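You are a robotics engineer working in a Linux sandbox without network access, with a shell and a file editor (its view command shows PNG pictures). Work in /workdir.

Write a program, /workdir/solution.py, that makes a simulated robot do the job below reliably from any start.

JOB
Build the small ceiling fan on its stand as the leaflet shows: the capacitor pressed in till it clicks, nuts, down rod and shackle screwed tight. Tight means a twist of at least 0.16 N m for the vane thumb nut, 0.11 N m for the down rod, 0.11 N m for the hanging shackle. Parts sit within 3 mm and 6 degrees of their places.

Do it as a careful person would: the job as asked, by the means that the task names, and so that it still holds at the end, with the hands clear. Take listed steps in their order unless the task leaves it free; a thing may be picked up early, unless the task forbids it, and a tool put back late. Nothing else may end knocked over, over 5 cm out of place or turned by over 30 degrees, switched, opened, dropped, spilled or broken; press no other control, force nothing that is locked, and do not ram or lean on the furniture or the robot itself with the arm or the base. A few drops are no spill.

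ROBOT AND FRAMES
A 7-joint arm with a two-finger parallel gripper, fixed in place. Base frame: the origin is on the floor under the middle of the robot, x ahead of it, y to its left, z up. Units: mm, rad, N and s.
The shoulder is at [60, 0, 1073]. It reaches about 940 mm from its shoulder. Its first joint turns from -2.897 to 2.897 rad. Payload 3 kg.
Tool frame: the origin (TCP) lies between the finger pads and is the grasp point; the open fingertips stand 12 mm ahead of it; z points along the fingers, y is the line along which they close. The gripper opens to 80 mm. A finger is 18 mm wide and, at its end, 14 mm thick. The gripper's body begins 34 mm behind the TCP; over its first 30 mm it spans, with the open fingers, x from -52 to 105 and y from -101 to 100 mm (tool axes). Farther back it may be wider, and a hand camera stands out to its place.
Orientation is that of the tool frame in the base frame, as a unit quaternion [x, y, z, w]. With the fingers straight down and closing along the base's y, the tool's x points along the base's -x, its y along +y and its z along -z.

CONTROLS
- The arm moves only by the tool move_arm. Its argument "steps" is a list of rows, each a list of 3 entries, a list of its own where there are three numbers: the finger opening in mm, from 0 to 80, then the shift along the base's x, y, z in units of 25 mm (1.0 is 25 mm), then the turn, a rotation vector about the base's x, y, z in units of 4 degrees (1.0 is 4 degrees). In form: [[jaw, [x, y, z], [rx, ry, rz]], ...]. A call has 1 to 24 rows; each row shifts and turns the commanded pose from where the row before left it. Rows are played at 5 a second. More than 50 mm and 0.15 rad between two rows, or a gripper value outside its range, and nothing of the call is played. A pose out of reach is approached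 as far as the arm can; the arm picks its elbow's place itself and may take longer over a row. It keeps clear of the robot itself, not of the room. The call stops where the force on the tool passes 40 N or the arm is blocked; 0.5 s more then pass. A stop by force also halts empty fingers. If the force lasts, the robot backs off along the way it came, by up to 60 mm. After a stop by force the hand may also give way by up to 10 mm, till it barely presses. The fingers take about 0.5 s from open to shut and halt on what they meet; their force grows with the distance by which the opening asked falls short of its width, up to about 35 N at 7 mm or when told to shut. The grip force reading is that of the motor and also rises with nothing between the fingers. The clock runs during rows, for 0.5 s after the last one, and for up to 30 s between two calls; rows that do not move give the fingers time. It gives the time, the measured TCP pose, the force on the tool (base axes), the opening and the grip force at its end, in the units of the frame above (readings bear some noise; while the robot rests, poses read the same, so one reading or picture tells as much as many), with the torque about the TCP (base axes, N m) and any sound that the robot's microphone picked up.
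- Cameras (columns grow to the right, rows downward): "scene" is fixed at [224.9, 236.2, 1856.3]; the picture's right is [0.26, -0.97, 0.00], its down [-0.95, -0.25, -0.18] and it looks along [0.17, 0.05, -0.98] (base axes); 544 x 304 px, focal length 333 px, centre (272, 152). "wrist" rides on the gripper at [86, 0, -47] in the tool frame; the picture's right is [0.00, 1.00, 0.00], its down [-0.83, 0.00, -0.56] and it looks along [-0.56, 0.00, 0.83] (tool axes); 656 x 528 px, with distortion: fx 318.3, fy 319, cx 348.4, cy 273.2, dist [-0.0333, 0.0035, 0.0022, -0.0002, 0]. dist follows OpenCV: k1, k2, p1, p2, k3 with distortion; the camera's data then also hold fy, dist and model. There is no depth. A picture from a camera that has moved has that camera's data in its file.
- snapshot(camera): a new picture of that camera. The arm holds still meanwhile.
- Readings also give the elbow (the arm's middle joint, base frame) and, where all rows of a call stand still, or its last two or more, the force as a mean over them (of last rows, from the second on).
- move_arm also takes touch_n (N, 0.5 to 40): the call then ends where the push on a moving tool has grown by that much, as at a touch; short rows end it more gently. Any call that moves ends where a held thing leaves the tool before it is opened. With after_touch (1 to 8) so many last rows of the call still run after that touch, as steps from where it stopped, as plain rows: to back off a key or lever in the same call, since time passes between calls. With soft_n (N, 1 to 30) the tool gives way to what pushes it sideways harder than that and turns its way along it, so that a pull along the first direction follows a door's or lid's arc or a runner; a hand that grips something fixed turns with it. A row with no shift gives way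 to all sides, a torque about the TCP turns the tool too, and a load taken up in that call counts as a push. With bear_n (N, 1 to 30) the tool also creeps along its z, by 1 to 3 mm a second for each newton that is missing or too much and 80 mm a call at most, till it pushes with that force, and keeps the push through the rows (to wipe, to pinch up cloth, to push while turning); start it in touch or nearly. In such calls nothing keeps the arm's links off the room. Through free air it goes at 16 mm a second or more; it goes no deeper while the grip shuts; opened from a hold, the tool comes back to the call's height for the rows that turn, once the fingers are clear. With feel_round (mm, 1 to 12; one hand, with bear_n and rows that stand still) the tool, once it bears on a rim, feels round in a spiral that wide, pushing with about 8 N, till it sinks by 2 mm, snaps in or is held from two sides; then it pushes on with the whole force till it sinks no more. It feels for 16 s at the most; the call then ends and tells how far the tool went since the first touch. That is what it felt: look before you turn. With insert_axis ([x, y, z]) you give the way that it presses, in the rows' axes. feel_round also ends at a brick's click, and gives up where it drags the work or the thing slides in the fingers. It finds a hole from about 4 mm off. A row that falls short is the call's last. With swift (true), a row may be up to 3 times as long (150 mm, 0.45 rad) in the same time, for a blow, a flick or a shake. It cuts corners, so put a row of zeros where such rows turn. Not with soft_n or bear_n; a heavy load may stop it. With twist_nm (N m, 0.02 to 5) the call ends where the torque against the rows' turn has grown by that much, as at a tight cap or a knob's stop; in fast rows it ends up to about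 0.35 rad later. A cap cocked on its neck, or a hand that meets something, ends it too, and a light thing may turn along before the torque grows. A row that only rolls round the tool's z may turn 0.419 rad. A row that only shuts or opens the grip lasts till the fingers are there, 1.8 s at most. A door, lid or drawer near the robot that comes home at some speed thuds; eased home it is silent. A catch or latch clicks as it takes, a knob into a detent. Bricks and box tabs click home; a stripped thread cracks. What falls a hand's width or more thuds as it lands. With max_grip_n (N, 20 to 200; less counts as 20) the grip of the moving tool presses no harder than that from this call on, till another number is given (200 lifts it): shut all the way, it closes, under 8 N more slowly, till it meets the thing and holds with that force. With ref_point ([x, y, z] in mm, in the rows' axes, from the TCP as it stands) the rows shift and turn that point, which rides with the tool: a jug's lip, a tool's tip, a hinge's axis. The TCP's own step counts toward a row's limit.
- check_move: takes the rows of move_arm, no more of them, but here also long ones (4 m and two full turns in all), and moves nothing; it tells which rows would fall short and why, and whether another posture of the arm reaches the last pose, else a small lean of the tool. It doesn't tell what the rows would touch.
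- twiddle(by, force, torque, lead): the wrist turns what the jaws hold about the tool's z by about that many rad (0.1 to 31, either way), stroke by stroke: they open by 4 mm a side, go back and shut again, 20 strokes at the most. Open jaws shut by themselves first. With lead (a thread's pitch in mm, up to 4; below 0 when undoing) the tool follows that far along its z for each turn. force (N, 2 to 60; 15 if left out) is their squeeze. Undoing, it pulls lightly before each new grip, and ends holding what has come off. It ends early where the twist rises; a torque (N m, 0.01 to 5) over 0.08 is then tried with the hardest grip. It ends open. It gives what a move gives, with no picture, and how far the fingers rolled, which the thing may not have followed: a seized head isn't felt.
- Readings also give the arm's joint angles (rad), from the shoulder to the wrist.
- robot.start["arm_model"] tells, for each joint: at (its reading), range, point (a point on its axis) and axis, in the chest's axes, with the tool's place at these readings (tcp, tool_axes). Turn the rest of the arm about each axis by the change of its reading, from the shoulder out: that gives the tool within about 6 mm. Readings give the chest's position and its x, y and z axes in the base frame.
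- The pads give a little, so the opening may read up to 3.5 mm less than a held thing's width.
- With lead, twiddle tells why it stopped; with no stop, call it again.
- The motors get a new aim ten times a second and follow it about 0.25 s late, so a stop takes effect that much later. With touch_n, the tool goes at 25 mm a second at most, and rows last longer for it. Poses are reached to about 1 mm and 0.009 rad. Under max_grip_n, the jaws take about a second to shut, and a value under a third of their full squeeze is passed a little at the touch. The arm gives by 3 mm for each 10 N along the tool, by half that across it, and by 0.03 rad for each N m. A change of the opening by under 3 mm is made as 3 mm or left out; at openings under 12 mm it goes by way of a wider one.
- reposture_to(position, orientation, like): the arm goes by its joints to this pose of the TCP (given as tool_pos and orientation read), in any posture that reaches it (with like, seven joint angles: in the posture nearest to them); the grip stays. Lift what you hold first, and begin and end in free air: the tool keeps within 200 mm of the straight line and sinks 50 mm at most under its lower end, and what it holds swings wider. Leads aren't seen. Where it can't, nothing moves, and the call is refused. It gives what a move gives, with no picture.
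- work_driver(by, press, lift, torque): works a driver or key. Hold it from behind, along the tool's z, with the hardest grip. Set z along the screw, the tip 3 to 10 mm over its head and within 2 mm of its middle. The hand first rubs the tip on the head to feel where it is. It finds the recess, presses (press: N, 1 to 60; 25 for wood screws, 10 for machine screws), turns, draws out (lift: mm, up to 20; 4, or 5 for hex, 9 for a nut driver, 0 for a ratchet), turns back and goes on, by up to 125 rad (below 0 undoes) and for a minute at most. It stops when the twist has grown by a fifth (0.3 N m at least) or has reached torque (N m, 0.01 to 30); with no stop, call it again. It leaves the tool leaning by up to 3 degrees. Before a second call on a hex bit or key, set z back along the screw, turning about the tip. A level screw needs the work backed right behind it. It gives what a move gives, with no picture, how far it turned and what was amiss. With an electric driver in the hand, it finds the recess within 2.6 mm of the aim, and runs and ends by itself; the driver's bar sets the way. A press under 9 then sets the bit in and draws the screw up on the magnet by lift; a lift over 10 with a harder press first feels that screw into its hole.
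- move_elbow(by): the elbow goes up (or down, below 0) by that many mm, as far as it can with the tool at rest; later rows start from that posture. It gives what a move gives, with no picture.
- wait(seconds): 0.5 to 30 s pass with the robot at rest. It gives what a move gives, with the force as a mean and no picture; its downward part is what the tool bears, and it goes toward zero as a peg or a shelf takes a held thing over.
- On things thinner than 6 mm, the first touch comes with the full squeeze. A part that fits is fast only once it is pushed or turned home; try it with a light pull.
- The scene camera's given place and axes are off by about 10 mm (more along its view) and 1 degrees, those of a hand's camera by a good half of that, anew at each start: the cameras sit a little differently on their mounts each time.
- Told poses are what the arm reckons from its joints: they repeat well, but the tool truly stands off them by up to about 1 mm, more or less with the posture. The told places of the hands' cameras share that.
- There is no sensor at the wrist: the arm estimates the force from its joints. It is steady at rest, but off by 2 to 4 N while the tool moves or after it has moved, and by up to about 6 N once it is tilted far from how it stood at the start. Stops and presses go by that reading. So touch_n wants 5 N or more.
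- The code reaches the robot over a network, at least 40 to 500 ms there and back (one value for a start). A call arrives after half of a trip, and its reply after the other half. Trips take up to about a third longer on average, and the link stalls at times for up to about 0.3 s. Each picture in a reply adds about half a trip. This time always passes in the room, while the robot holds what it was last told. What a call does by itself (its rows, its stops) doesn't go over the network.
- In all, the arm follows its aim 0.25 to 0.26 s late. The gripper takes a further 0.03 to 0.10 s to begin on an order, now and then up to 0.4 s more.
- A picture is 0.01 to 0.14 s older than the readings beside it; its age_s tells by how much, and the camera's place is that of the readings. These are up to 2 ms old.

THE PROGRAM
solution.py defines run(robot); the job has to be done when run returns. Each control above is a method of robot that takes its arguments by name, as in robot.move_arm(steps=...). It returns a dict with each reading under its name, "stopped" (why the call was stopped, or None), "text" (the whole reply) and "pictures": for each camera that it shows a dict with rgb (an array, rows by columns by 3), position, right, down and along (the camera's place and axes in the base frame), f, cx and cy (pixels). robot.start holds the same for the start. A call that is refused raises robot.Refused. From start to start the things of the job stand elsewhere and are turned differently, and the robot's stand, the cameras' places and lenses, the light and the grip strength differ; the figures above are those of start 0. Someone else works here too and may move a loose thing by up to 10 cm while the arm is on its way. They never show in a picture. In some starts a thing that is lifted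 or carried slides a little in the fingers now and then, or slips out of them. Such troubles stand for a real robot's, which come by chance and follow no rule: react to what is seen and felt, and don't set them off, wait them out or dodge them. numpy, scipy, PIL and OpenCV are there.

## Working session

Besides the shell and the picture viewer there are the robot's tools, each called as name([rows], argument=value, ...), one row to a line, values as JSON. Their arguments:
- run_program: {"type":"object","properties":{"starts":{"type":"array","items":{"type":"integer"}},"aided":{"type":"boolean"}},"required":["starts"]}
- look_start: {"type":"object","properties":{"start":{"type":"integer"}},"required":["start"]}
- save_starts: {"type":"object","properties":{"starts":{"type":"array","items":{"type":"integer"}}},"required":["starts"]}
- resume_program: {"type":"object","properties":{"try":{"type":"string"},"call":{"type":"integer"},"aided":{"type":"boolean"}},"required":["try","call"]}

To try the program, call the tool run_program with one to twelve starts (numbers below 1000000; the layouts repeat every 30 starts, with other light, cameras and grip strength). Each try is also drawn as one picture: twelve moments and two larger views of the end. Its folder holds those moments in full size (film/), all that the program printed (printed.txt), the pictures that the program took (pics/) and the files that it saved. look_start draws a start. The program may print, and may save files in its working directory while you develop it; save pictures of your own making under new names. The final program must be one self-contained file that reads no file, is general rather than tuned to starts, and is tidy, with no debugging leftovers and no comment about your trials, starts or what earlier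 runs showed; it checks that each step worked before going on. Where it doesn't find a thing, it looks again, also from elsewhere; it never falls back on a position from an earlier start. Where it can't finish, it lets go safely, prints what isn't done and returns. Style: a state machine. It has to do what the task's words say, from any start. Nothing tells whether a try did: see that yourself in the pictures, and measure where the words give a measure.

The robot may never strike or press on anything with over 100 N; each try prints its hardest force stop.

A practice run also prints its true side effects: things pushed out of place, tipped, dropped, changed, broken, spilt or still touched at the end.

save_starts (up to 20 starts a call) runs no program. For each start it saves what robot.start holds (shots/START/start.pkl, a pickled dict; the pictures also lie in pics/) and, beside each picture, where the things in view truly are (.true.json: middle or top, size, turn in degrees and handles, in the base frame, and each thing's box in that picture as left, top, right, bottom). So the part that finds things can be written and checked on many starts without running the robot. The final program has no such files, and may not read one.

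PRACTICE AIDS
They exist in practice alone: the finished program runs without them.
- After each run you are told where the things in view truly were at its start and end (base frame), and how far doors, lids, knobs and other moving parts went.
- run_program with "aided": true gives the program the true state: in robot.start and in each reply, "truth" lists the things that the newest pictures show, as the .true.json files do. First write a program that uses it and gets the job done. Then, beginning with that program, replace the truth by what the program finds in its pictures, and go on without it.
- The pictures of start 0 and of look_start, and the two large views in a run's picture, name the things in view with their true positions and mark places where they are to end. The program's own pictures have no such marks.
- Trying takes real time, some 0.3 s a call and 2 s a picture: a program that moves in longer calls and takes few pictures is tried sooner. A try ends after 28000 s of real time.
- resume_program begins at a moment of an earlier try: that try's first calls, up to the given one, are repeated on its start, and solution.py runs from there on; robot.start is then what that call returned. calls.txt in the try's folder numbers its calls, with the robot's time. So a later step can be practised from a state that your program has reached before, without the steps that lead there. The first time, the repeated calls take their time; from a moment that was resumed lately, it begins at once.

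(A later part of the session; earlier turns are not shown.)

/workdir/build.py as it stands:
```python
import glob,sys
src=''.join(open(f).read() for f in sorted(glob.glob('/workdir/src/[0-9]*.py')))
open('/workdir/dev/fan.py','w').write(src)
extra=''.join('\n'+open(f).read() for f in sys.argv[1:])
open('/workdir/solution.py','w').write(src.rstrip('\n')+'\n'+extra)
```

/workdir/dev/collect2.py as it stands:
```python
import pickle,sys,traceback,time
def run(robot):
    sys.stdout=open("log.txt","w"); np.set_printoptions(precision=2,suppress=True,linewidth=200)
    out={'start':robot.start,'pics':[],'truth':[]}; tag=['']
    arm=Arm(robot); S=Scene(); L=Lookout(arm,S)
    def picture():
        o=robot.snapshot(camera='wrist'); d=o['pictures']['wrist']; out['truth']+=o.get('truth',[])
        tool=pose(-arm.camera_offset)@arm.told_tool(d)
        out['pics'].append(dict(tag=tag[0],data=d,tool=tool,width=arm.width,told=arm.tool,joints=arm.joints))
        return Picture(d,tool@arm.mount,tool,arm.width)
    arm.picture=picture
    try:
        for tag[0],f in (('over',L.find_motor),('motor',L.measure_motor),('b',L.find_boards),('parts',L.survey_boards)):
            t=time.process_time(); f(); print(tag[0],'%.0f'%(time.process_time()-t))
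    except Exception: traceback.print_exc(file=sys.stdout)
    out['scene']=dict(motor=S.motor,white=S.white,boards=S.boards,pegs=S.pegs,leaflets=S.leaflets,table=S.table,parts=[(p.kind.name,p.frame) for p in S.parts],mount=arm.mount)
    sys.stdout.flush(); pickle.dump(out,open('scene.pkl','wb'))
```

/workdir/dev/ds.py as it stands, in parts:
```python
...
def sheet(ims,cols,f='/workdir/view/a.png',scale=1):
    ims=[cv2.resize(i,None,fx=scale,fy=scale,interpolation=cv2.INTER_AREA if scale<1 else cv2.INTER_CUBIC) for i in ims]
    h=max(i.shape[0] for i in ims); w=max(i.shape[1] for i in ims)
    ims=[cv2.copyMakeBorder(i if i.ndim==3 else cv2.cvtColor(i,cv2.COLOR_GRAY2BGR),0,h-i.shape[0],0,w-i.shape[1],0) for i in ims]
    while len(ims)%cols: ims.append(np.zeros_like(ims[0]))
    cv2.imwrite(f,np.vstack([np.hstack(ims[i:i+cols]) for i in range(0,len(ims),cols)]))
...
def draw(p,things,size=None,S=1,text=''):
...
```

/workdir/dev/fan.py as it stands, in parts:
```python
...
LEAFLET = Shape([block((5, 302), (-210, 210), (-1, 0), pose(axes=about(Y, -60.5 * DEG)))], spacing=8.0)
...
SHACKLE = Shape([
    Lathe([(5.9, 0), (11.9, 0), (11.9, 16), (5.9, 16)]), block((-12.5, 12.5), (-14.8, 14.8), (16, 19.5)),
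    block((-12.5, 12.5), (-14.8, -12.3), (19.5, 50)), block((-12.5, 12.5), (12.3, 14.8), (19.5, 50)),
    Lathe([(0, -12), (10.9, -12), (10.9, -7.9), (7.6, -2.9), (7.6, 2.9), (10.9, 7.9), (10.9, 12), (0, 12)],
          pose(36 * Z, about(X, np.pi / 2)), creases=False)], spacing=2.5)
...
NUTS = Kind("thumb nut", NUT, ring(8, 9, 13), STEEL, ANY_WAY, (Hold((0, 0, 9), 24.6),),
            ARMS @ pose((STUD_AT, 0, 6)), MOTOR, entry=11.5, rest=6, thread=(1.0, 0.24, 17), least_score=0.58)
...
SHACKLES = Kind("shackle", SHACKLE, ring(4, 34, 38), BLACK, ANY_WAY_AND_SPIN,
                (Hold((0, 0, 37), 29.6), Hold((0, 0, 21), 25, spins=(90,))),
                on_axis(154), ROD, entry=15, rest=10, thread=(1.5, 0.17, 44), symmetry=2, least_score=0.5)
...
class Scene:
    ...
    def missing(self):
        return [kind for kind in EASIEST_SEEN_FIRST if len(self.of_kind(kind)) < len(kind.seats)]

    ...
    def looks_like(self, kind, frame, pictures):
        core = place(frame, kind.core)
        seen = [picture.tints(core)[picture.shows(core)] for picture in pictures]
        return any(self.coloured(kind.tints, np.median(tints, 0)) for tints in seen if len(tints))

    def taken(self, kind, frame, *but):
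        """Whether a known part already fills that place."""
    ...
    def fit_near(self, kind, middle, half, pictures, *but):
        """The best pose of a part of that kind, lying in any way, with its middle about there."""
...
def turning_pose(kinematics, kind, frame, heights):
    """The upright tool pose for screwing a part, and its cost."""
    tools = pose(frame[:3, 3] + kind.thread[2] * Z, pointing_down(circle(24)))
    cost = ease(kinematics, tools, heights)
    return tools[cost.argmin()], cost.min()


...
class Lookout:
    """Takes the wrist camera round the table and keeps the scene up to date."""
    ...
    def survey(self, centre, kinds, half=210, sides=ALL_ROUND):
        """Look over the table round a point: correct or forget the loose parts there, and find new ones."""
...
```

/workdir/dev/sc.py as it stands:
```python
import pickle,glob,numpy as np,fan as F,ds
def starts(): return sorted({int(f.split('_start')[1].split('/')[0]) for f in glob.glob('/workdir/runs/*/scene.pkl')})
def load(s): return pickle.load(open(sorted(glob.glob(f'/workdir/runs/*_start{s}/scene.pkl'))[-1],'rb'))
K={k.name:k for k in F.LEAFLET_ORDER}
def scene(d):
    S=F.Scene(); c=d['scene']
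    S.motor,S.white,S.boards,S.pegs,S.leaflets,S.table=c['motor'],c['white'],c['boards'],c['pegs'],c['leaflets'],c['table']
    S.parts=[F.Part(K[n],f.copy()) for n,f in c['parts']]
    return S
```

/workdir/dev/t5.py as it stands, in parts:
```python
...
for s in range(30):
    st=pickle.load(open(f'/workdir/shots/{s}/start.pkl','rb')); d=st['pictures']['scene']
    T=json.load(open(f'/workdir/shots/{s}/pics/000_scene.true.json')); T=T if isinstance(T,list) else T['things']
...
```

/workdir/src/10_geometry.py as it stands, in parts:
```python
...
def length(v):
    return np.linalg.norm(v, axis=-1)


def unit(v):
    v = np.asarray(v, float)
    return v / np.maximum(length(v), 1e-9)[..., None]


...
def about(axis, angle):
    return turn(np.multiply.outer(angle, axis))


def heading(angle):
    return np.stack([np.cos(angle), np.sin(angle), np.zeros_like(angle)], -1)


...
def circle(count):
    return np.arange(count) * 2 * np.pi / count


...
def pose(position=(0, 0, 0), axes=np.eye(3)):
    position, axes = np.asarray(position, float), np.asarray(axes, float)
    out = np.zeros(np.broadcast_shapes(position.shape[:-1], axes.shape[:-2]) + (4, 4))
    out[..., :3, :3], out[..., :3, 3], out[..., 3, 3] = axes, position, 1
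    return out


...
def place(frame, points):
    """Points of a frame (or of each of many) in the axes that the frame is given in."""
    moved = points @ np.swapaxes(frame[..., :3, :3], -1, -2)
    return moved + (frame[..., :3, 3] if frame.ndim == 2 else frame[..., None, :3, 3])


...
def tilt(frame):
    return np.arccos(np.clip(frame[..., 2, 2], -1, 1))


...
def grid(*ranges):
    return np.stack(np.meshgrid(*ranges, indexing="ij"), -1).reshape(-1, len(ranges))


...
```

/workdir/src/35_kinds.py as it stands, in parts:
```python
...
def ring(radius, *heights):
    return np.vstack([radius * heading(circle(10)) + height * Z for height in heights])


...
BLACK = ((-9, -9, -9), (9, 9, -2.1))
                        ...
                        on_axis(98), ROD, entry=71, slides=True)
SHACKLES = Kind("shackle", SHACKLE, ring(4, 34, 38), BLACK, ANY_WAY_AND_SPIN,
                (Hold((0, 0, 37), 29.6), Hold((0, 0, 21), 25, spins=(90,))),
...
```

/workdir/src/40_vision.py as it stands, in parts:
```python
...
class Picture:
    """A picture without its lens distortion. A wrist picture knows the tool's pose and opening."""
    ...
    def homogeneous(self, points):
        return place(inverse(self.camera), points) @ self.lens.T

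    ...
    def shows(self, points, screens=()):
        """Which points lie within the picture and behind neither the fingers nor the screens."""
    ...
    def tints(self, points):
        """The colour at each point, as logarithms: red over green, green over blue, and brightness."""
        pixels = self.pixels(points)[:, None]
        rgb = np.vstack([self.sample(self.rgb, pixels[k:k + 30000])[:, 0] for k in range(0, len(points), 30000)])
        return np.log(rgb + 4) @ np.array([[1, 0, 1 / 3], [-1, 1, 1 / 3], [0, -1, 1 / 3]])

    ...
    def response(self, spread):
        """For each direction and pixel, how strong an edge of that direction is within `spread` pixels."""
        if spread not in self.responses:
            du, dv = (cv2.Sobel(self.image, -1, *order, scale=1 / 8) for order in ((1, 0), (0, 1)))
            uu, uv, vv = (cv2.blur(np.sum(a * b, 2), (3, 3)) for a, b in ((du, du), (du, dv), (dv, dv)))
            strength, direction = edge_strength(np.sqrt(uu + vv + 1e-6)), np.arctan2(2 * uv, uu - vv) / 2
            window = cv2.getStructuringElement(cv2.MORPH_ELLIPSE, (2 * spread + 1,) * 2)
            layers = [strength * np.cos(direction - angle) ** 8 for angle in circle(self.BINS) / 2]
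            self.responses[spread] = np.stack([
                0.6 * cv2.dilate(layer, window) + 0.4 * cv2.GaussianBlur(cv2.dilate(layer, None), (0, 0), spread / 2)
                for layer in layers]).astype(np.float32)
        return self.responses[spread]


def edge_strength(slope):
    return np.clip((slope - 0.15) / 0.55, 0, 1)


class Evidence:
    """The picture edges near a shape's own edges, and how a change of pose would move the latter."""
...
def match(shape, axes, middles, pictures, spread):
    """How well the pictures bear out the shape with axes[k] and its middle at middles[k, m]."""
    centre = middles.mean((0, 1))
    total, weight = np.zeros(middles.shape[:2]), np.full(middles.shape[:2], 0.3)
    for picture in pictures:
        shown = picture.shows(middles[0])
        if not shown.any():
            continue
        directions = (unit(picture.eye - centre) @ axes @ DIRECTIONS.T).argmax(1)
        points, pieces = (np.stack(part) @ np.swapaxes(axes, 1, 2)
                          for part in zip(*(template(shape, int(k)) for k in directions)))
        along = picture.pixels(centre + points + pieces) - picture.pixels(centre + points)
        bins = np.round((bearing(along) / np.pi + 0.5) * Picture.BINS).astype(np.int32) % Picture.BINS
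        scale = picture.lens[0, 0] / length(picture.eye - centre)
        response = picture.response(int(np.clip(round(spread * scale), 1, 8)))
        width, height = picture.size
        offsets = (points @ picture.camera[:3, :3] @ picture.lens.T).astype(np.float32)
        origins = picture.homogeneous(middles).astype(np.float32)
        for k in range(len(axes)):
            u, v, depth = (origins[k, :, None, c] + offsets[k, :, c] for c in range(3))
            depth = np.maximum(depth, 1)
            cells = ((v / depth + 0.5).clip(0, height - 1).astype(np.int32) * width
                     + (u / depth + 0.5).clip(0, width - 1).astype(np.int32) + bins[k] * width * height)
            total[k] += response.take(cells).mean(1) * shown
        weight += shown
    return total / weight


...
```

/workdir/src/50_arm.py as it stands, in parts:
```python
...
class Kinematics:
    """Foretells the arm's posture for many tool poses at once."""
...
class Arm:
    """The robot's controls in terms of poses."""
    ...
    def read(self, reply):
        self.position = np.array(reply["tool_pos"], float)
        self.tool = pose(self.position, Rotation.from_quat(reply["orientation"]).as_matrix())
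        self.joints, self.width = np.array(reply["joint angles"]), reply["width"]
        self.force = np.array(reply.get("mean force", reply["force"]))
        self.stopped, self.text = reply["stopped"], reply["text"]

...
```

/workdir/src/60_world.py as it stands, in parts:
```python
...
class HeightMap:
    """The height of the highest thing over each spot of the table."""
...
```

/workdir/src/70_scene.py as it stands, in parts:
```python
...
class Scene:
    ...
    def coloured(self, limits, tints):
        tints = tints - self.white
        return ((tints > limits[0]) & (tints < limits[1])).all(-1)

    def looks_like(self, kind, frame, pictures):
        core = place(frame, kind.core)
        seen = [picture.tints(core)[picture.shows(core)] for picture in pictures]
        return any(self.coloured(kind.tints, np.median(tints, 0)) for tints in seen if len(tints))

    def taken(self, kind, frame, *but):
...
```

```bash
cd /workdir/dev; cat > t15.py <<'EOF'
import sc,sys,numpy as np,fan as F
NAME={'vane':'fan vane','thumb nut':'vane thumb nut','sleeve':'rod sleeve','shackle':'hanging shackle'}
for s in (map(int,sys.argv[1:]) if len(sys.argv)>1 else sc.starts()):
    d=sc.load(s); S=sc.scene(d); T=d['truth']
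    out=[]
    for p in S.parts:
        n=NAME.get(p.kind.name,p.kind.name); c=[t for t in T[::-1] if t['name']==n]
        e=min((np.linalg.norm(np.array(t['centre'])-p.middle),t['tilt']) for t in c)
        out.append('%s %.1f%s'%(p.kind.name[:3],e[0],'' if abs(e[1]-np.degrees(F.tilt(p.frame)))<6 else ' T%d/%d'%(e[1],np.degrees(F.tilt(p.frame)))))
    lf=[t for t in T if t['name']=='leaflet']
    le=np.linalg.norm(F.place(S.leaflets[0],F.LEAFLET.middle)[:2]-lf[0]['centre'][:2]) if lf else -1
    print(s,'missing',[k.name for k in S.missing()],'|',', '.join(out),'| leaf %.0f n%d'%(le,len(S.leaflets)),'pegs',len(S.pegs),'table',len(S.table))
EOF
python t15.py; grep -c . ../survey.txt; head -30 ../survey.txt; grep -o "^ *[a-z ]*" ../survey.txt | sort | uniq -c | sort -rn | head -50
```

```text
11 missing [] | mot 1.7, cei 0.9, dow 1.4, sle 1.8, cap 1.3, sha 1.5, thu 1.5, thu 1.2, thu 2.1, van 1.8, van 1.3, van 1.2 | leaf 22 n1 pegs 2 table 16067
12 missing ['shackle'] | mot 0.3, cei 0.2, dow 0.8, sle 0.2, cap 0.8, thu 2.1, thu 0.2, thu 2.3, van 1.2, van 1.1, van 0.8 | leaf 22 n1 pegs 2 table 20304
13 missing [] | mot 0.4, cei 0.9, dow 0.8, sle 0.3, cap 0.4, sha 1.1, thu 0.3, thu 0.3, thu 0.0, van 0.6, van 0.9, van 0.8 | leaf 21 n1 pegs 2 table 17260
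14 missing [] | mot 1.6, cei 2.7, dow 2.8, sle 1.9, cap 1.7, sha 3.5, thu 1.0, thu 1.5, thu 1.4, van 1.6, van 1.3, van 2.4 | leaf 23 n1 pegs 2 table 15964
15 missing [] | mot 1.0, cei 1.1, dow 1.5, sle 0.7, cap 1.1, sha 0.9, thu 0.5, thu 1.0, thu 1.2, van 0.8, van 0.7, van 1.5 | leaf 20 n1 pegs 2 table 17947
27 missing [] | mot 0.6, cei 1.2, dow 1.3, sle 1.2, cap 0.9, sha 1.2, thu 1.1, thu 1.3, thu 0.5, van 0.8, van 1.3, van 1.2 | leaf 22 n1 pegs 2 table 18053
450
== 0 [417.9, -104.9, 1101.2] [0.1, 0.1, 1073.0] [ 224.9  236.2 1856.3] 333.4 318.3
   capacitor [486, 80, 758] [20, 20, 36] yaw 50.0 tilt 90 [746.0, 770.0] 
   ceiling canopy [583, -10, 772] [78, 78, 48] yaw 120.0 tilt 0 [748.0, 796.0] 
   down rod [724, 130, 832] [18, 18, 169] yaw -45.0 tilt 0 [748.0, 917.0] 
   fan motor [448, 420, 785] [332, 287, 90] yaw -45.0 tilt 0 [740.0, 830.0] 
   fan vane [110, 645, 766] [214, 56, 12] yaw 45.0 tilt 0 [760.0, 772.0] 
   fan vane [170, 585, 766] [214, 56, 12] yaw 45.0 tilt 0 [760.0, 772.0] 
   fan vane [230, 524, 766] [214, 56, 12] yaw 45.0 tilt 0 [760.0, 772.0] 
   hanging shackle [756, 95, 759] [30, 26, 50] yaw -23.0 tilt 96 [740.0, 779.0] 
   motor canopy [688, 211, 782] [87, 87, 68] yaw -137.0 tilt 0 [748.0, 816.0] 
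   rod sleeve [453, 109, 763] [28, 28, 30] yaw -55.0 tilt 0 [748.0, 778.0] 
   vane thumb nut [508, 176, 755] [25, 25, 14] yaw -45.0 tilt 0 [748.0, 762.0] 
   vane thumb nut [622, 105, 755] [25, 25, 14] yaw 60.0 tilt 0 [748.0, 762.0] 
   vane thumb nut [631, 289, 751] [25, 25, 14] yaw -168.0 tilt 51 [734.0, 768.0] 
== 1 [135.6, 521.9, 1032.0] [-0.1, -0.1, 1072.9] [ 250.3  163.6 1861.3] 340.5 318.3
   capacitor [412, 163, 750] [20, 20, 36] yaw 148.0 tilt 90 [739.0, 761.0] 
   ceiling canopy [547, 21, 772] [78, 78, 48] yaw -44.0 tilt 0 [748.0, 796.0] 
   down rod [724, 130, 832] [18, 18, 169] yaw -45.0 tilt 0 [748.0, 917.0] 
   fan motor [442, 416, 785] [332, 287, 90] yaw -43.0 tilt 0 [740.0, 830.0] 
   fan vane [81, 629, 766] [214, 56, 12] yaw 49.0 tilt 0 [760.0, 772.0] 
   fan vane [145, 573, 766] [214, 56, 12] yaw 49.0 tilt 0 [760.0, 772.0] 
   fan vane [209, 517, 766] [214, 56, 12] yaw 49.0 tilt 0 [760.0, 772.0] 
   hanging shackle [660, 103, 761] [30, 26, 50] yaw -29.0 tilt 90 [748.0, 774.0] 
   motor canopy [668, 239, 782] [87, 87, 68] yaw -7.0 tilt 0 [748.0, 816.0] 
   parts board [143, 571, 750] [250, 250, 20] yaw -41.0 tilt 0 [740.0, 760.0] 
   rod sleeve [576, 120, 763] [28, 28, 30] yaw -96.0 tilt 0 [748.0, 778.0] 
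   sewing kit [95, 781, 748] [60, 36, 16] yaw -40.0 tilt 0 [740.0, 756.0] 
   shower cap pack [10, 696, 749] [58, 40, 18] yaw -51.0 tilt 0 [740.0, 758.0] 
   vane thumb nut [497, 127, 755] [25, 25, 14] yaw 36.0 tilt 0 [748.0, 762.0] 
   vane thumb nut [530, 161, 755] [25, 25, 14] yaw 37.0 tilt 0 [748.0, 762.0] 
     90    fan vane 
     89    vane thumb nut 
     30    rod sleeve 
     30    motor canopy 
     30    hanging shackle 
     30    fan motor 
     30    down rod 
     30    ceiling canopy 
     30    capacitor 
     22    parts board 
      6    shower cap pack 
      3    sewing kit 
```

run_program(starts=[16,17,18,19,20,21,22,23,24,25,26,29], aided=true)

```text
start 16: the simulator could not run this start; take another

start 17: the program ran to its end; ended at 184 s after 35 calls; force stops 0; side effects: none; picture: runs/015_start17/film.png
truly, at the start (base frame, mm): fan motor middle [553.0, 299.0, 785.0], turned 42.0 degrees; fan vane middle [288.0, 607.0, 766.0], turned 43.0 degrees; fan vane middle [345.0, 545.0, 766.0], turned 43.0 degrees; fan vane middle [403.0, 482.0, 766.0], turned 43.0 degrees; motor canopy middle [752.0, 83.0, 782.0], turned -45.0 degrees; rod sleeve middle [528.0, 26.0, 759.0], turned 96.0 degrees; ceiling canopy middle [711.0, -183.0, 767.0], turned 10.0 degrees; vane thumb nut middle [594.0, 8.0, 755.0], turned -171.0 degrees; vane thumb nut middle [700.0, -1.0, 755.0], turned 164.0 degrees; vane thumb nut middle [701.0, 172.0, 755.0], turned -157.0 degrees; capacitor middle [632.0, -46.0, 758.0], turned 83.0 degrees; down rod middle [830.0, 24.0, 832.0], turned -45.0 degrees; hanging shackle middle [815.0, -34.0, 761.0], turned 8.0 degrees
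truly, at the end (base frame, mm): fan motor middle [553.0, 299.0, 785.0], turned 42.0 degrees; fan vane middle [288.0, 607.0, 766.0], turned 43.0 degrees; fan vane middle [345.0, 545.0, 766.0], turned 43.0 degrees; fan vane middle [403.0, 482.0, 766.0], turned 43.0 degrees; motor canopy middle [752.0, 83.0, 782.0], turned -45.0 degrees; rod sleeve middle [528.0, 26.0, 759.0], turned 96.0 degrees; ceiling canopy middle [711.0, -183.0, 767.0], turned 10.0 degrees; vane thumb nut middle [594.0, 8.0, 755.0], turned -171.0 degrees; vane thumb nut middle [700.0, -1.0, 755.0], turned 164.0 degrees; vane thumb nut middle [701.0, 172.0, 755.0], turned -157.0 degrees; capacitor middle [632.0, -46.0, 758.0], turned 83.0 degrees; down rod middle [830.0, 24.0, 832.0], turned -45.0 degrees; hanging shackle middle [815.0, -34.0, 761.0], turned 8.0 degrees; parts board middle [343.0, 543.0, 750.0], turned -47.0 degrees; sewing kit middle [201.0, 675.0, 748.0], turned -40.0 degrees; shower cap pack middle [116.0, 590.0, 749.0], turned -51.0 degrees

start 18: the simulator could not run this start; take another

start 19: the program ran to its end; ended at 164 s after 37 calls; force stops 0; side effects: none; picture: runs/015_start19/film.png
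truly, at the start (base frame, mm): fan motor middle [562.0, 394.0, 785.0], turned -46.0 degrees; fan vane middle [242.0, 648.0, 766.0], turned 43.0 degrees; fan vane middle [299.0, 586.0, 766.0], turned 43.0 degrees; fan vane middle [357.0, 524.0, 766.0], turned 43.0 degrees; motor canopy middle [755.0, 164.0, 782.0], turned -44.0 degrees; rod sleeve middle [667.0, 107.0, 763.0], turned -44.0 degrees; ceiling canopy middle [687.0, -22.0, 772.0], turned 99.0 degrees; vane thumb nut middle [541.0, 88.0, 751.0], turned -133.0 degrees; vane thumb nut middle [737.0, 57.0, 755.0], turned -156.0 degrees; vane thumb nut middle [659.0, 192.0, 755.0], turned -44.0 degrees; capacitor middle [642.0, 68.0, 758.0], turned 91.0 degrees; down rod middle [833.0, 106.0, 832.0], turned -44.0 degrees; hanging shackle middle [794.0, 84.0, 761.0], turned -150.0 degrees; parts board middle [297.0, 584.0, 750.0], turned -47.0 degrees; shower cap pack middle [116.0, 660.0, 749.0], turned -51.0 degrees
truly, at the end (base frame, mm): fan motor middle [562.0, 394.0, 785.0], turned -46.0 degrees; fan vane middle [242.0, 648.0, 766.0], turned 43.0 degrees; fan vane middle [299.0, 586.0, 766.0], turned 43.0 degrees; fan vane middle [357.0, 524.0, 766.0], turned 43.0 degrees; motor canopy middle [755.0, 164.0, 782.0], turned -44.0 degrees; rod sleeve middle [667.0, 107.0, 763.0], turned -44.0 degrees; ceiling canopy middle [687.0, -22.0, 772.0], turned 99.0 degrees; vane thumb nut middle [541.0, 88.0, 751.0], turned -133.0 degrees; vane thumb nut middle [737.0, 57.0, 755.0], turned -156.0 degrees; vane thumb nut middle [659.0, 192.0, 755.0], turned -44.0 degrees; capacitor middle [642.0, 68.0, 758.0], turned 91.0 degrees; down rod middle [833.0, 106.0, 832.0], turned -44.0 degrees; hanging shackle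 middle [794.0, 84.0, 761.0], turned -150.0 degrees; parts board middle [297.0, 584.0, 750.0], turned -47.0 degrees; sewing kit middle [201.0, 745.0, 748.0], turned -40.0 degrees; shower cap pack middle [116.0, 660.0, 749.0], turned -51.0 degrees

start 20: the program ran to its end; ended at 155 s after 36 calls; force stops 0; side effects: none; picture: runs/015_start20/film.png
truly, at the start (base frame, mm): fan motor middle [498.0, 483.0, 785.0], turned -138.0 degrees; fan vane middle [165.0, 695.0, 766.0], turned 43.0 degrees; fan vane middle [223.0, 633.0, 766.0], turned 43.0 degrees; fan vane middle [282.0, 571.0, 766.0], turned 43.0 degrees; motor canopy middle [717.0, 260.0, 782.0], turned -45.0 degrees; rod sleeve middle [843.0, 251.0, 754.0], turned 138.0 degrees; ceiling canopy middle [703.0, 4.0, 767.0], turned -72.0 degrees; vane thumb nut middle [656.0, 178.0, 755.0], turned -32.0 degrees; vane thumb nut middle [709.0, 115.0, 755.0], turned -146.0 degrees; vane thumb nut middle [704.0, 397.0, 747.0], turned 97.0 degrees; capacitor middle [619.0, 136.0, 758.0], turned -39.0 degrees; down rod middle [795.0, 201.0, 832.0], turned -45.0 degrees; hanging shackle middle [603.0, 204.0, 761.0], turned 32.0 degrees; parts board middle [221.0, 631.0, 750.0], turned -47.0 degrees; shower cap pack middle [81.0, 767.0, 749.0], turned -51.0 degrees
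truly, at the end (base frame, mm): fan motor middle [498.0, 483.0, 785.0], turned -138.0 degrees; fan vane middle [165.0, 695.0, 766.0], turned 43.0 degrees; fan vane middle [223.0, 633.0, 766.0], turned 43.0 degrees; fan vane middle [282.0, 571.0, 766.0], turned 43.0 degrees; motor canopy middle [717.0, 260.0, 782.0], turned -45.0 degrees; rod sleeve middle [843.0, 251.0, 754.0], turned 138.0 degrees; ceiling canopy middle [703.0, 4.0, 767.0], turned -72.0 degrees; vane thumb nut middle [656.0, 178.0, 755.0], turned -32.0 degrees; vane thumb nut middle [709.0, 115.0, 755.0], turned -146.0 degrees; vane thumb nut middle [704.0, 397.0, 747.0], turned 97.0 degrees; capacitor middle [619.0, 136.0, 758.0], turned -39.0 degrees; down rod middle [795.0, 201.0, 832.0], turned -45.0 degrees; hanging shackle middle [603.0, 204.0, 761.0], turned 32.0 degrees; parts board middle [221.0, 631.0, 750.0], turned -47.0 degrees; shower cap pack middle [81.0, 767.0, 749.0], turned -51.0 degrees; sewing kit middle [165.0, 851.0, 748.0], turned -40.0 degrees

start 21: the simulator could not run this start; take another

start 22: the simulator could not run this start; take another

start 23: the program did not end by itself; ended at 77 s after 30 calls; force stops 0; side effects: none; picture: runs/015_start23/film.png
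truly, at the start (base frame, mm): fan motor middle [449.0, 484.0, 785.0], turned 138.0 degrees; fan vane middle [76.0, 696.0, 766.0], turned 47.0 degrees; fan vane middle [138.0, 638.0, 766.0], turned 47.0 degrees; fan vane middle [200.0, 579.0, 766.0], turned 47.0 degrees; motor canopy middle [676.0, 263.0, 782.0], turned -36.0 degrees; rod sleeve middle [496.0, 187.0, 763.0], turned 41.0 degrees; ceiling canopy middle [625.0, 116.0, 772.0], turned 43.0 degrees; vane thumb nut middle [450.0, 221.0, 755.0], turned 162.0 degrees; vane thumb nut middle [525.0, 255.0, 755.0], turned 50.0 degrees; vane thumb nut middle [664.0, 370.0, 747.0], turned -168.0 degrees; capacitor middle [682.0, 153.0, 758.0], turned -120.0 degrees; down rod middle [724.0, 201.0, 832.0], turned -45.0 degrees; hanging shackle middle [588.0, 198.0, 761.0], turned -180.0 degrees; parts board middle [604.0, 201.0, 750.0], turned -45.0 degrees
truly, at the end (base frame, mm): fan motor middle [449.0, 484.0, 785.0], turned 138.0 degrees; fan vane middle [76.0, 696.0, 766.0], turned 47.0 degrees; fan vane middle [138.0, 638.0, 766.0], turned 47.0 degrees; fan vane middle [200.0, 579.0, 766.0], turned 47.0 degrees; motor canopy middle [676.0, 263.0, 782.0], turned -36.0 degrees; rod sleeve middle [496.0, 187.0, 763.0], turned 41.0 degrees; ceiling canopy middle [625.0, 116.0, 772.0], turned 43.0 degrees; vane thumb nut middle [450.0, 221.0, 755.0], turned 162.0 degrees; vane thumb nut middle [525.0, 255.0, 755.0], turned 50.0 degrees; vane thumb nut middle [664.0, 370.0, 747.0], turned -168.0 degrees; capacitor middle [682.0, 153.0, 758.0], turned -120.0 degrees; down rod middle [724.0, 201.0, 832.0], turned -45.0 degrees; hanging shackle middle [588.0, 198.0, 761.0], turned -180.0 degrees; parts board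 middle [604.0, 201.0, 750.0], turned -45.0 degrees

start 24: the simulator could not run this start; take another

start 25: the program ran to its end; ended at 187 s after 35 calls; force stops 0; side effects: none; picture: runs/015_start25/film.png
truly, at the start (base frame, mm): fan motor middle [504.0, 332.0, 785.0], turned -44.0 degrees; fan vane middle [214.0, 616.0, 766.0], turned 49.0 degrees; fan vane middle [278.0, 560.0, 766.0], turned 49.0 degrees; fan vane middle [341.0, 503.0, 766.0], turned 49.0 degrees; motor canopy middle [711.0, 186.0, 782.0], turned 11.0 degrees; rod sleeve middle [832.0, 96.0, 759.0], turned 73.0 degrees; ceiling canopy middle [667.0, -65.0, 772.0], turned -111.0 degrees; vane thumb nut middle [494.0, 61.0, 751.0], turned -58.0 degrees; vane thumb nut middle [579.0, 105.0, 755.0], turned -45.0 degrees; vane thumb nut middle [612.0, 153.0, 755.0], turned -54.0 degrees; capacitor middle [632.0, 66.0, 758.0], turned -100.0 degrees; down rod middle [795.0, 59.0, 832.0], turned -45.0 degrees; hanging shackle middle [692.0, 39.0, 761.0], turned 45.0 degrees; parts board middle [276.0, 557.0, 750.0], turned -41.0 degrees; sewing kit middle [165.0, 710.0, 748.0], turned -40.0 degrees
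truly, at the end (base frame, mm): fan motor middle [504.0, 332.0, 785.0], turned -44.0 degrees; fan vane middle [214.0, 616.0, 766.0], turned 49.0 degrees; fan vane middle [278.0, 560.0, 766.0], turned 49.0 degrees; fan vane middle [341.0, 503.0, 766.0], turned 49.0 degrees; motor canopy middle [711.0, 186.0, 782.0], turned 11.0 degrees; rod sleeve middle [832.0, 96.0, 759.0], turned 73.0 degrees; ceiling canopy middle [667.0, -65.0, 772.0], turned -111.0 degrees; vane thumb nut middle [494.0, 61.0, 751.0], turned -58.0 degrees; vane thumb nut middle [579.0, 105.0, 755.0], turned -45.0 degrees; vane thumb nut middle [612.0, 153.0, 755.0], turned -54.0 degrees; capacitor middle [632.0, 66.0, 758.0], turned -100.0 degrees; down rod middle [795.0, 59.0, 832.0], turned -45.0 degrees; hanging shackle middle [692.0, 39.0, 761.0], turned 45.0 degrees; parts board middle [276.0, 557.0, 750.0], turned -41.0 degrees; sewing kit middle [165.0, 710.0, 748.0], turned -40.0 degrees; shower cap pack middle [81.0, 625.0, 749.0], turned -51.0 degrees
truly, parts that move: cream welcome box right inner wall turns from 90 (shut) to 0 (open) degrees: 0 at the start, 0 to 0 on the way, 0 at the end

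start 26: the simulator could not run this start; take another

start 29: the simulator could not run this start; take another
```

```bash
cd /workdir; ls runs | grep 015; ls runs/015_start23; cat runs/015_start23/printed.txt runs/015_start23/log.txt; tail -3 runs/015_start23/calls.txt; ls runs/015_start16 runs/015_start29; free -m; cat /sys/fs/cgroup/memory.max /sys/fs/cgroup/memory.events /sys/fs/cgroup/memory.peak 2>/dev/null; dmesg 2>/dev/null | tail; for s in 17 19 20 25; do cat runs/015_start$s/log.txt; done
```

```text
015_start16
015_start17
015_start18
015_start19
015_start20
015_start21
015_start22
015_start23
015_start24
015_start25
015_start26
015_start29
calls.txt
film
film.png
log.txt
pics
printed.txt
solution.py
28 72.9 s move_arm
29 76.3 s move_arm
30 76.4 s snapshot
runs/015_start16:
log.txt
pics
printed.txt
solution.py

runs/015_start29:
log.txt
pics
printed.txt
solution.py
               total        used        free      shared  buff/cache   available
Mem:            3984         348        3442          13         413        3635
Swap:              0           0           0
over 5
motor 21
b 1
parts 72
over 5
motor 19
b 1
parts 70
over 5
motor 17
b 1
parts 76
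over 5
motor 19
b 1
parts 69
```

```bash
cd /workdir; cat > dev/t16.py <<'EOF'
import sc,sys,time,resource,numpy as np,fan as F,cProfile,pstats
class R:
    def __init__(s,d): s.start=d['start']
def replay(d):
    S=sc.scene(d); S.parts=[]; arm=F.Arm(R(d)); arm.mount=d['scene']['mount']; L=F.Lookout(arm,S)
    P=[F.Picture(p['data'],p['tool']@arm.mount,p['tool'],p['width']) for p in d['pics'] if p['tag']=='parts']
    return S,L,P
if __name__=='__main__':
    d=sc.load(int(sys.argv[1])); S,L,P=replay(d)
    it=iter([P[:-2],P[-2:]]); L.look=lambda *a,**k: next(it)
    pr=cProfile.Profile(); pr.runcall(L.survey_boards)
    print([k.name for k in S.missing()], resource.getrusage(0).ru_maxrss/1e3,'MB')
    pstats.Stats(pr).sort_stats('tottime').print_stats(12)
EOF
cd dev; OMP_NUM_THREADS=1 python t16.py 12 | cut -c1-150 | grep -v '^$'
```

```text
['shackle'] 492.528 MB
         14009975 function calls in 42.248 seconds
   Ordered by: internal time
   List reduced from 288 to 12 due to restriction <12>
   ncalls  tottime  percall  cumtime  percall filename:lineno(function)
       95    4.547    0.048   26.648    0.281 /workdir/dev/fan.py:610(match)
   104147    4.488    0.000    4.488    0.000 {method 'take' of 'numpy.ndarray' objects}
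      347    4.393    0.013    6.146    0.018 /workdir/dev/fan.py:501(response)
   416528    3.698    0.000    3.698    0.000 /workdir/dev/fan.py:629(<genexpr>)
   519323    3.463    0.000    3.463    0.000 {method 'reduce' of 'numpy.ufunc' objects}
    54692    2.371    0.000    6.201    0.000 /workdir/dev/fan.py:147(hides)
   225624    1.698    0.000    2.033    0.000 /workdir/dev/fan.py:94(place)
   347950    0.764    0.000    0.764    0.000 {method 'astype' of 'numpy.ndarray' objects}
      195    0.620    0.003    0.620    0.003 {method 'at' of 'numpy.ufunc' objects}
```

```bash
cd /workdir/dev; cat > t17.py <<'EOF'
import sc,ds,t16,sys,numpy as np,fan as F
d=sc.load(12); S,L,P=t16.replay(d); S=sc.scene(d)
t=[t for t in d['truth'] if t['name']=='hanging shackle'][-1]; print(t)
c=np.array(t['centre'])
f,s=S.fit_near(F.SHACKLES,c,8,P[:4]); print(F.place(f,F.SHACKLE.middle),s,S.looks_like(F.SHACKLES,f,P[:4]),S.taken(F.SHACKLES,f))
for p in P[:4]: print(np.median(p.tints(F.place(f,F.SHACKLES.core)),0)-S.white)
ds.sheet([ds.draw(p,[(F.SHACKLE,f)],300) for p in P[:4]],4)
EOF
OMP_NUM_THREADS=1 python t17.py
```

```text
{'name': 'hanging shackle', 'centre': [823.0, 95.0, 758.0], 'size': [30.0, 26.0, 50.0], 'yaw': 176.0, 'tilt': 90, 'foot_top_z': [740.0, 775.0]}
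[823.94  95.08 755.46] 0.5960159623476675 False False
[ 0.01  0.06 -0.9 ]
[ 0.15  0.45 -1.01]
[ 0.1   0.54 -1.14]
[ 0.07  0.34 -1.15]
```

View /workdir/view/a.png

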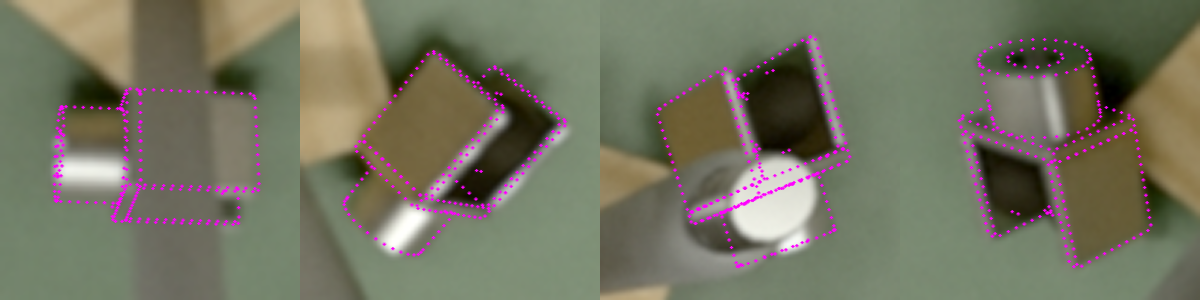

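```bash
cd /workdir; python - <<'EOF'
import re
def sub(f,a,b,n=1):
    s=open(f).read(); assert s.count(a)>=1,(f,a); open(f,'w').write(s.replace(a,b) if n==0 else s.replace(a,b,n))
sub('src/40_vision.py','''        if spread not in self.responses:
            du, dv = (cv2.Sobel(self.image, -1, *order, scale=1 / 8) for order in ((1, 0), (0, 1)))
            uu, uv, vv = (cv2.blur(np.sum(a * b, 2), (3, 3)) for a, b in ((du, du), (du, dv), (dv, dv)))
            strength, direction = edge_strength(np.sqrt(uu + vv + 1e-6)), np.arctan2(2 * uv, uu - vv) / 2
            window = cv2.getStructuringElement(cv2.MORPH_ELLIPSE, (2 * spread + 1,) * 2)
            layers = [strength * np.cos(direction - angle) ** 8 for angle in circle(self.BINS) / 2]
            self.responses[spread] = np.stack([
                0.6 * cv2.dilate(layer, window) + 0.4 * cv2.GaussianBlur(cv2.dilate(layer, None), (0, 0), spread / 2)
                for layer in layers]).astype(np.float32)
        return self.responses[spread]
''','''        if spread not in self.responses:
            window = cv2.getStructuringElement(cv2.MORPH_ELLIPSE, (2 * spread + 1,) * 2)
            self.responses[spread] = np.stack([
                cv2.addWeighted(cv2.dilate(layer, window), 0.6,
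                                cv2.GaussianBlur(cv2.dilate(layer, None), (0, 0), spread / 2), 0.4, 0)
                for layer in self.layers])
        return self.responses[spread]

    @functools.cached_property
    def layers(self):
        """The strength of the edges, from 0 to 255, in each of their directions."""
        du, dv = (cv2.Sobel(self.image, -1, *order, scale=1 / 8) for order in ((1, 0), (0, 1)))
        uu, uv, vv = (cv2.blur(np.sum(a * b, 2), (3, 3)) for a, b in ((du, du), (du, dv), (dv, dv)))
        strength, direction = edge_strength(np.sqrt(uu + vv + 1e-6)), np.arctan2(2 * uv, uu - vv) / 2
        return [(255 * strength * cv2.pow(np.cos(direction - float(angle)), 8)).astype(np.uint8)
                for angle in circle(self.BINS) / 2]
''')
sub('src/40_vision.py','''        origins = picture.homogeneous(middles).astype(np.float32)
        for k in range(len(axes)):
            u, v, depth = (origins[k, :, None, c] + offsets[k, :, c] for c in range(3))
            depth = np.maximum(depth, 1)
            cells = ((v / depth + 0.5).clip(0, height - 1).astype(np.int32) * width
                     + (u / depth + 0.5).clip(0, width - 1).astype(np.int32) + bins[k] * width * height)
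            total[k] += response.take(cells).mean(1) * shown
''','''        for some in np.array_split(np.arange(len(axes)), min(len(axes), len(axes) * len(shown) // 600 + 1)):
            origins = picture.homogeneous(middles[some][:, shown]).astype(np.float32)
            u, v, depth = (origins[:, :, None, c] + offsets[some, None, :, c] for c in range(3))
            depth = np.maximum(depth, 1)
            cells = ((v / depth + 0.5).clip(0, height - 1).astype(np.int32) * width
                     + (u / depth + 0.5).clip(0, width - 1).astype(np.int32) + bins[some, None] * width * height)
            total[np.ix_(some, shown)] += response.take(cells).sum(2, dtype=np.int32) / (255 * cells.shape[2])
''')
sub('src/70_scene.py','''        seen = [picture.tints(core)[picture.shows(core)] for picture in pictures]
        return any(self.coloured(kind.tints, np.median(tints, 0)) for tints in seen if len(tints))
''','''        return any(np.mean(self.coloured(kind.tints, picture.tints(core)) & picture.shows(core)) > 0.3
                   for picture in pictures)
''')
sub('src/35_kinds.py','ring(4, 34, 38), BLACK','grid([-9.0, 9], [-6.0, 0, 6], [30.0, 36, 42]), BLACK')
EOF
python build.py dev/collect2.py; cd dev; OMP_NUM_THREADS=1 python t16.py 12 | cut -c1-150 | grep -v '^$'
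```

```text
[] 304.736 MB
         15173760 function calls in 32.288 seconds
   Ordered by: internal time
   List reduced from 288 to 12 due to restriction <12>
   ncalls  tottime  percall  cumtime  percall filename:lineno(function)
       94    4.679    0.050   17.080    0.182 /workdir/dev/fan.py:616(match)
   470934    2.947    0.000    2.947    0.000 {method 'reduce' of 'numpy.ufunc' objects}
   179592    2.392    0.000    2.392    0.000 /workdir/dev/fan.py:635(<genexpr>)
    57126    2.340    0.000    6.039    0.000 /workdir/dev/fan.py:147(hides)
    44898    2.211    0.000    2.211    0.000 {method 'take' of 'numpy.ndarray' objects}
   274833    1.701    0.000    2.094    0.000 /workdir/dev/fan.py:94(place)
   320002    0.608    0.000    0.608    0.000 {method 'astype' of 'numpy.ndarray' objects}
      195    0.593    0.003    0.593    0.003 {method 'at' of 'numpy.ufunc' objects}
    17034    0.491    0.000    7.834    0.000 /workdir/dev/fan.py:240(hides)
```

```bash
cd /workdir/dev; cat > t18.py <<'EOF'
import pickle,json,glob,numpy as np,fan as F
np.set_printoptions(precision=0,suppress=True,linewidth=200)
for s in range(30):
    st=pickle.load(open(f'/workdir/shots/{s}/start.pkl','rb')); K=F.Kinematics(st)
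    L=open('/workdir/survey.txt').read().split('== %d '%s)[1].split('==')[0].split('\n')
    m=[l for l in L if 'fan motor' in l][0]; c=np.array(eval(m[m.index('['):m.index(']')+1]),float); yaw=float(m.split('yaw')[1].split()[0])
    a=np.radians(yaw+90); M=F.pose(np.r_[c[:2],F.MOTOR_TOP]+36.3*F.heading(np.array(a)),F.about(F.Z,a))
    H=F.HeightMap([]); out=[]
    for d in (0,20,40):
        u=F.unit((K.shoulder-M[:3,3])*(1,1,0)); Md=F.pose(d*u)@M
        out.append(' '.join('%.1f'%F.turning_pose(K,k,Md@f,H)[1] for k in (F.NUTS,F.RODS,F.SHACKLES) for f in k.seats))
    r=[F.length(((M@f)[:3,3]-K.shoulder)[:2]) for f in F.NUTS.seats]
    if max(r)>730: print(s,'r %.0f'%F.length((M[:3,3]-K.shoulder)[:2]),np.array(r),' | '.join(out))
EOF
OMP_NUM_THREADS=1 python t18.py
```

```text
4 r 690 [614. 726. 736.] 0.0 0.0 0.0 0.0 0.0 | 0.0 0.0 0.0 0.0 0.0 | 0.0 0.0 0.0 0.0 0.0
5 r 752 [676. 790. 794.] 0.0 2.1 2.1 0.7 0.7 | 0.0 0.7 1.4 0.0 0.7 | 0.0 0.7 0.7 0.0 0.0
6 r 712 [636. 753. 753.] 0.0 0.7 0.7 0.0 0.0 | 0.0 0.0 0.0 0.0 0.0 | 0.0 0.0 0.0 0.0 0.0
7 r 689 [613. 733. 727.] 0.0 0.0 0.0 0.0 0.0 | 0.0 0.0 0.0 0.0 0.0 | 0.0 0.0 0.0 0.0 0.0
8 r 685 [611. 714. 737.] 0.0 0.0 0.0 0.0 0.0 | 0.0 0.0 0.0 0.0 0.0 | 0.0 0.0 0.0 0.0 0.0
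9 r 772 [696. 815. 809.] 0.0 inf inf 1.4 1.4 | 0.0 2.1 2.1 0.7 0.7 | 0.0 1.4 0.7 0.0 0.7
11 r 758 [682. 796. 801.] 0.0 2.1 inf 0.7 1.4 | 0.0 1.4 1.4 0.0 0.7 | 0.0 0.7 0.7 0.0 0.0
13 r 711 [636. 745. 759.] 0.0 0.0 0.7 0.0 0.0 | 0.0 0.0 0.0 0.0 0.0 | 0.0 0.0 0.0 0.0 0.0
14 r 742 [670. 799. 762.] 0.0 inf 0.7 0.7 0.7 | 0.0 1.4 0.0 0.0 0.0 | 0.0 0.7 0.0 0.0 0.0
16 r 770 [694. 808. 814.] 0.0 inf inf 1.4 1.4 | 0.0 2.1 2.1 0.7 0.7 | 0.0 0.7 1.4 0.0 0.0
21 r 757 [681. 796. 800.] 0.0 2.1 inf 0.7 1.4 | 0.0 1.4 1.4 0.0 0.7 | 0.0 0.7 0.7 0.0 0.0
22 r 737 [662. 771. 785.] 0.0 0.7 1.4 0.0 0.7 | 0.0 0.7 0.7 0.0 0.0 | 0.0 0.0 0.0 0.0 0.0
26 r 757 [681. 796. 800.] 0.0 2.1 inf 0.7 1.4 | 0.0 1.4 1.4 0.0 0.7 | 0.0 0.7 0.7 0.0 0.0
28 r 791 [716. 827. 836.] 0.0 inf inf 2.1 inf | 0.0 inf inf 1.4 1.4 | 0.0 2.1 2.1 0.7 0.7
```

```bash
cd /workdir/dev; ls; grep -l "0.12" *.py; cat $(grep -l "18.5" *.py | tail -1); cat ../explib.py | head -60
```

```text
cal.pkl
collect.py
collect2.py
ds.py
f1.py
fan.py
geo.py
gt.pkl
h1.py
m1.py
m2.py
m3.py
mx.pkl
p1.py
p2.py
reach.py
sc.py
t1.py
t10.py
t11.py
t12.py
t13.py
t14.py
t15.py
t16.py
t17.py
t18.py
t2.py
t3.py
t4.py
t5.py
t6.py
t7.py
t8.py
t9.py
v1.py
v2.py
v3.py
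collect.py
fan.py
h1.py
p1.py
p2.py
reach.py
t8.py
v2.py
from ds import *
from fan import *
cal=pickle.load(open('cal.pkl','rb')); gt=pickle.load(open('gt.pkl','rb')); ims=[]
def unroll(f,p):
    A,H=circle(96),np.arange(4,32.1,.5); out=heading(A)@f[:3,:3].T
    pts=place(f,9.85*heading(A)[:,None]+H[:,None]*Z)
    b=np.log(p.sample(p.rgb,p.pixels(pts))[...,:2].sum(2)+8); face=np.sum(out*unit(p.eye-pts[:,28]),1)
    return (np.median(b,1,keepdims=True)-b)*(face>.3)[:,None],H
for s in starts():
    d=load(s)
    for t,f,_,_ in gt[s]:
        if t['name']!='capacitor': continue
        C=[p for p in pics(d,t['name'],cal[s][0]) if length(p.pixels(np.array(t['centre']))-[348,234])<25][:2]
        f,sc=refine(CAPACITOR,f,C); g=spun(CAPACITOR,f,X,np.pi); g,sg=refine(CAPACITOR,g,C)
        U=[unroll(f,p) for p in C]; H=U[0][1]; prof=sum(np.clip(u-.12,0,.5).sum(0) for u,_ in U)
        print(s,t['tilt'],t['yaw'],'%.0f'%(tilt(f)/DEG),'%.0f'%(bearing(f[:3,2])/DEG),'%.3f %.3f'%(sc,sg),'low %.1f high %.1f'%(prof[(H>10)&(H<17.5)].sum(),prof[(H>18.5)&(H<26)].sum()),'c %.1f'%((prof@H)/(prof.sum()+1e-9)))
        ims+=[label(cv2.cvtColor((np.clip(200-300*u.T[::-1],0,255)).astype('u1'),cv2.COLOR_GRAY2BGR),str(s)) for u,_ in U]
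sheet(ims,6,scale=2.5)
import numpy as np, pickle, cv2, json
from scipy.spatial.transform import Rotation as Rot
CAM_P=np.array([86.,0,-47]); CAM_R=np.array([[0,1.,0],[-0.8271,0,-0.5621],[-0.5621,0,0.8271]]).T
def unit(v): v=np.asarray(v,float); return v/np.linalg.norm(v)
def down(yaw):
    a=np.radians(yaw); x=np.array([-np.cos(a),-np.sin(a),0]); z=np.array([0,0,-1.]); return np.c_[x,np.cross(z,x),z]
class Arm:
    def __init__(s,robot):
        s.r=robot; s.upd(robot.start); s.jaw=80; s.n=0
    def upd(s,o):
        s.o=o; s.p=np.array(o['tool_pos'],float); s.R=Rot.from_quat(o['orientation']).as_matrix(); return o
    def rows(s,p,R,jaw,step=45,ang=0.14):
        d=np.asarray(p,float)-s.p; w=Rot.from_matrix(R@s.R.T).as_rotvec()
        n=int(max(1,np.ceil(np.linalg.norm(d)/step),np.ceil(np.linalg.norm(w)/ang)))
        return [[float(jaw),(d/n/25).tolist(),(np.degrees(w)/n/4).tolist()] for _ in range(n)]
    def go(s,p,R=None,jaw=None,step=45,ang=0.14,**k):
        if R is None: R=s.R
        if jaw is not None: s.jaw=jaw
        rows=s.rows(p,R,s.jaw,step,ang)
        for i in range(0,len(rows),24):
            o=s.upd(s.r.move_arm(steps=rows[i:i+24],**k))
            if o['stopped']: print('STOPPED',o['stopped']); break
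        return o
    def look(s,target,direction,dist,up=(0,0,1)):
        a=unit(direction); r=unit(np.cross(a,up)); d=np.cross(a,r)
        R=np.c_[r,d,a]@CAM_R.T
        p=np.asarray(target,float)-a*dist-R@CAM_P
        return p,R
    def snap(s,name,cam='wrist'):
        o=s.r.snapshot(camera=cam); 
        pickle.dump({k:v for k,v in o.items()},open(name+'.pkl','wb'))
        cv2.imwrite(name+'.png',o['pictures'][cam]['rgb'][:,:,::-1]); return o
np.set_printoptions(precision=2,suppress=True,linewidth=200)
def rv(w): return Rot.from_rotvec(w).as_matrix()
def lean(yaw,deg):
    R=down(yaw); return rv(R[:,1]*np.radians(deg))@R
def brief(o):
    return ' | '.join(l for l in o['text'].split('\n') if not l.startswith(('chest','elbow','joints allow','joint angles')))
def tr(o,name): return [(t['centre'],t['yaw'],t['tilt']) for t in o['truth'] if name in t['name']]
class Arm2(Arm):
    def travel(s,p,R,z=930):
        z=max(z,p[2],s.p[2])
        if z>s.p[2]+1: s.go([*s.p[:2],z])
        s.go([*p[:2],z],R); return s.go(p,R)
    def grip(s,j,**k):
        s.jaw=j; return s.upd(s.r.move_arm(steps=[[j,[0,0,0],[0,0,0]]]*2,**k))
    def rel(s,d,**k): return s.go(s.p+np.array(d,float),s.R,**k)
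    def still(s,n=2,**k): return s.upd(s.r.move_arm(steps=[[s.jaw,[0,0,0],[0,0,0]]]*n,**k))
Z=np.array([0,0,1.])
def hd(d): return np.array([np.cos(np.radians(d)),np.sin(np.radians(d)),0])
def fr(x,z): x=unit(x); z=unit(z); return np.c_[x,np.cross(z,x),z]
def pick(a,g,R,jaw,z=900,lift=40):
    a.jaw=jaw; a.travel(g-R[:,2]*30,R,z=z); a.go(g-R[:,2]*6,R); o=a.go(g,R); print('at',g,brief(o)); print(brief(a.grip(0))); a.rel([0,0,lift])
```

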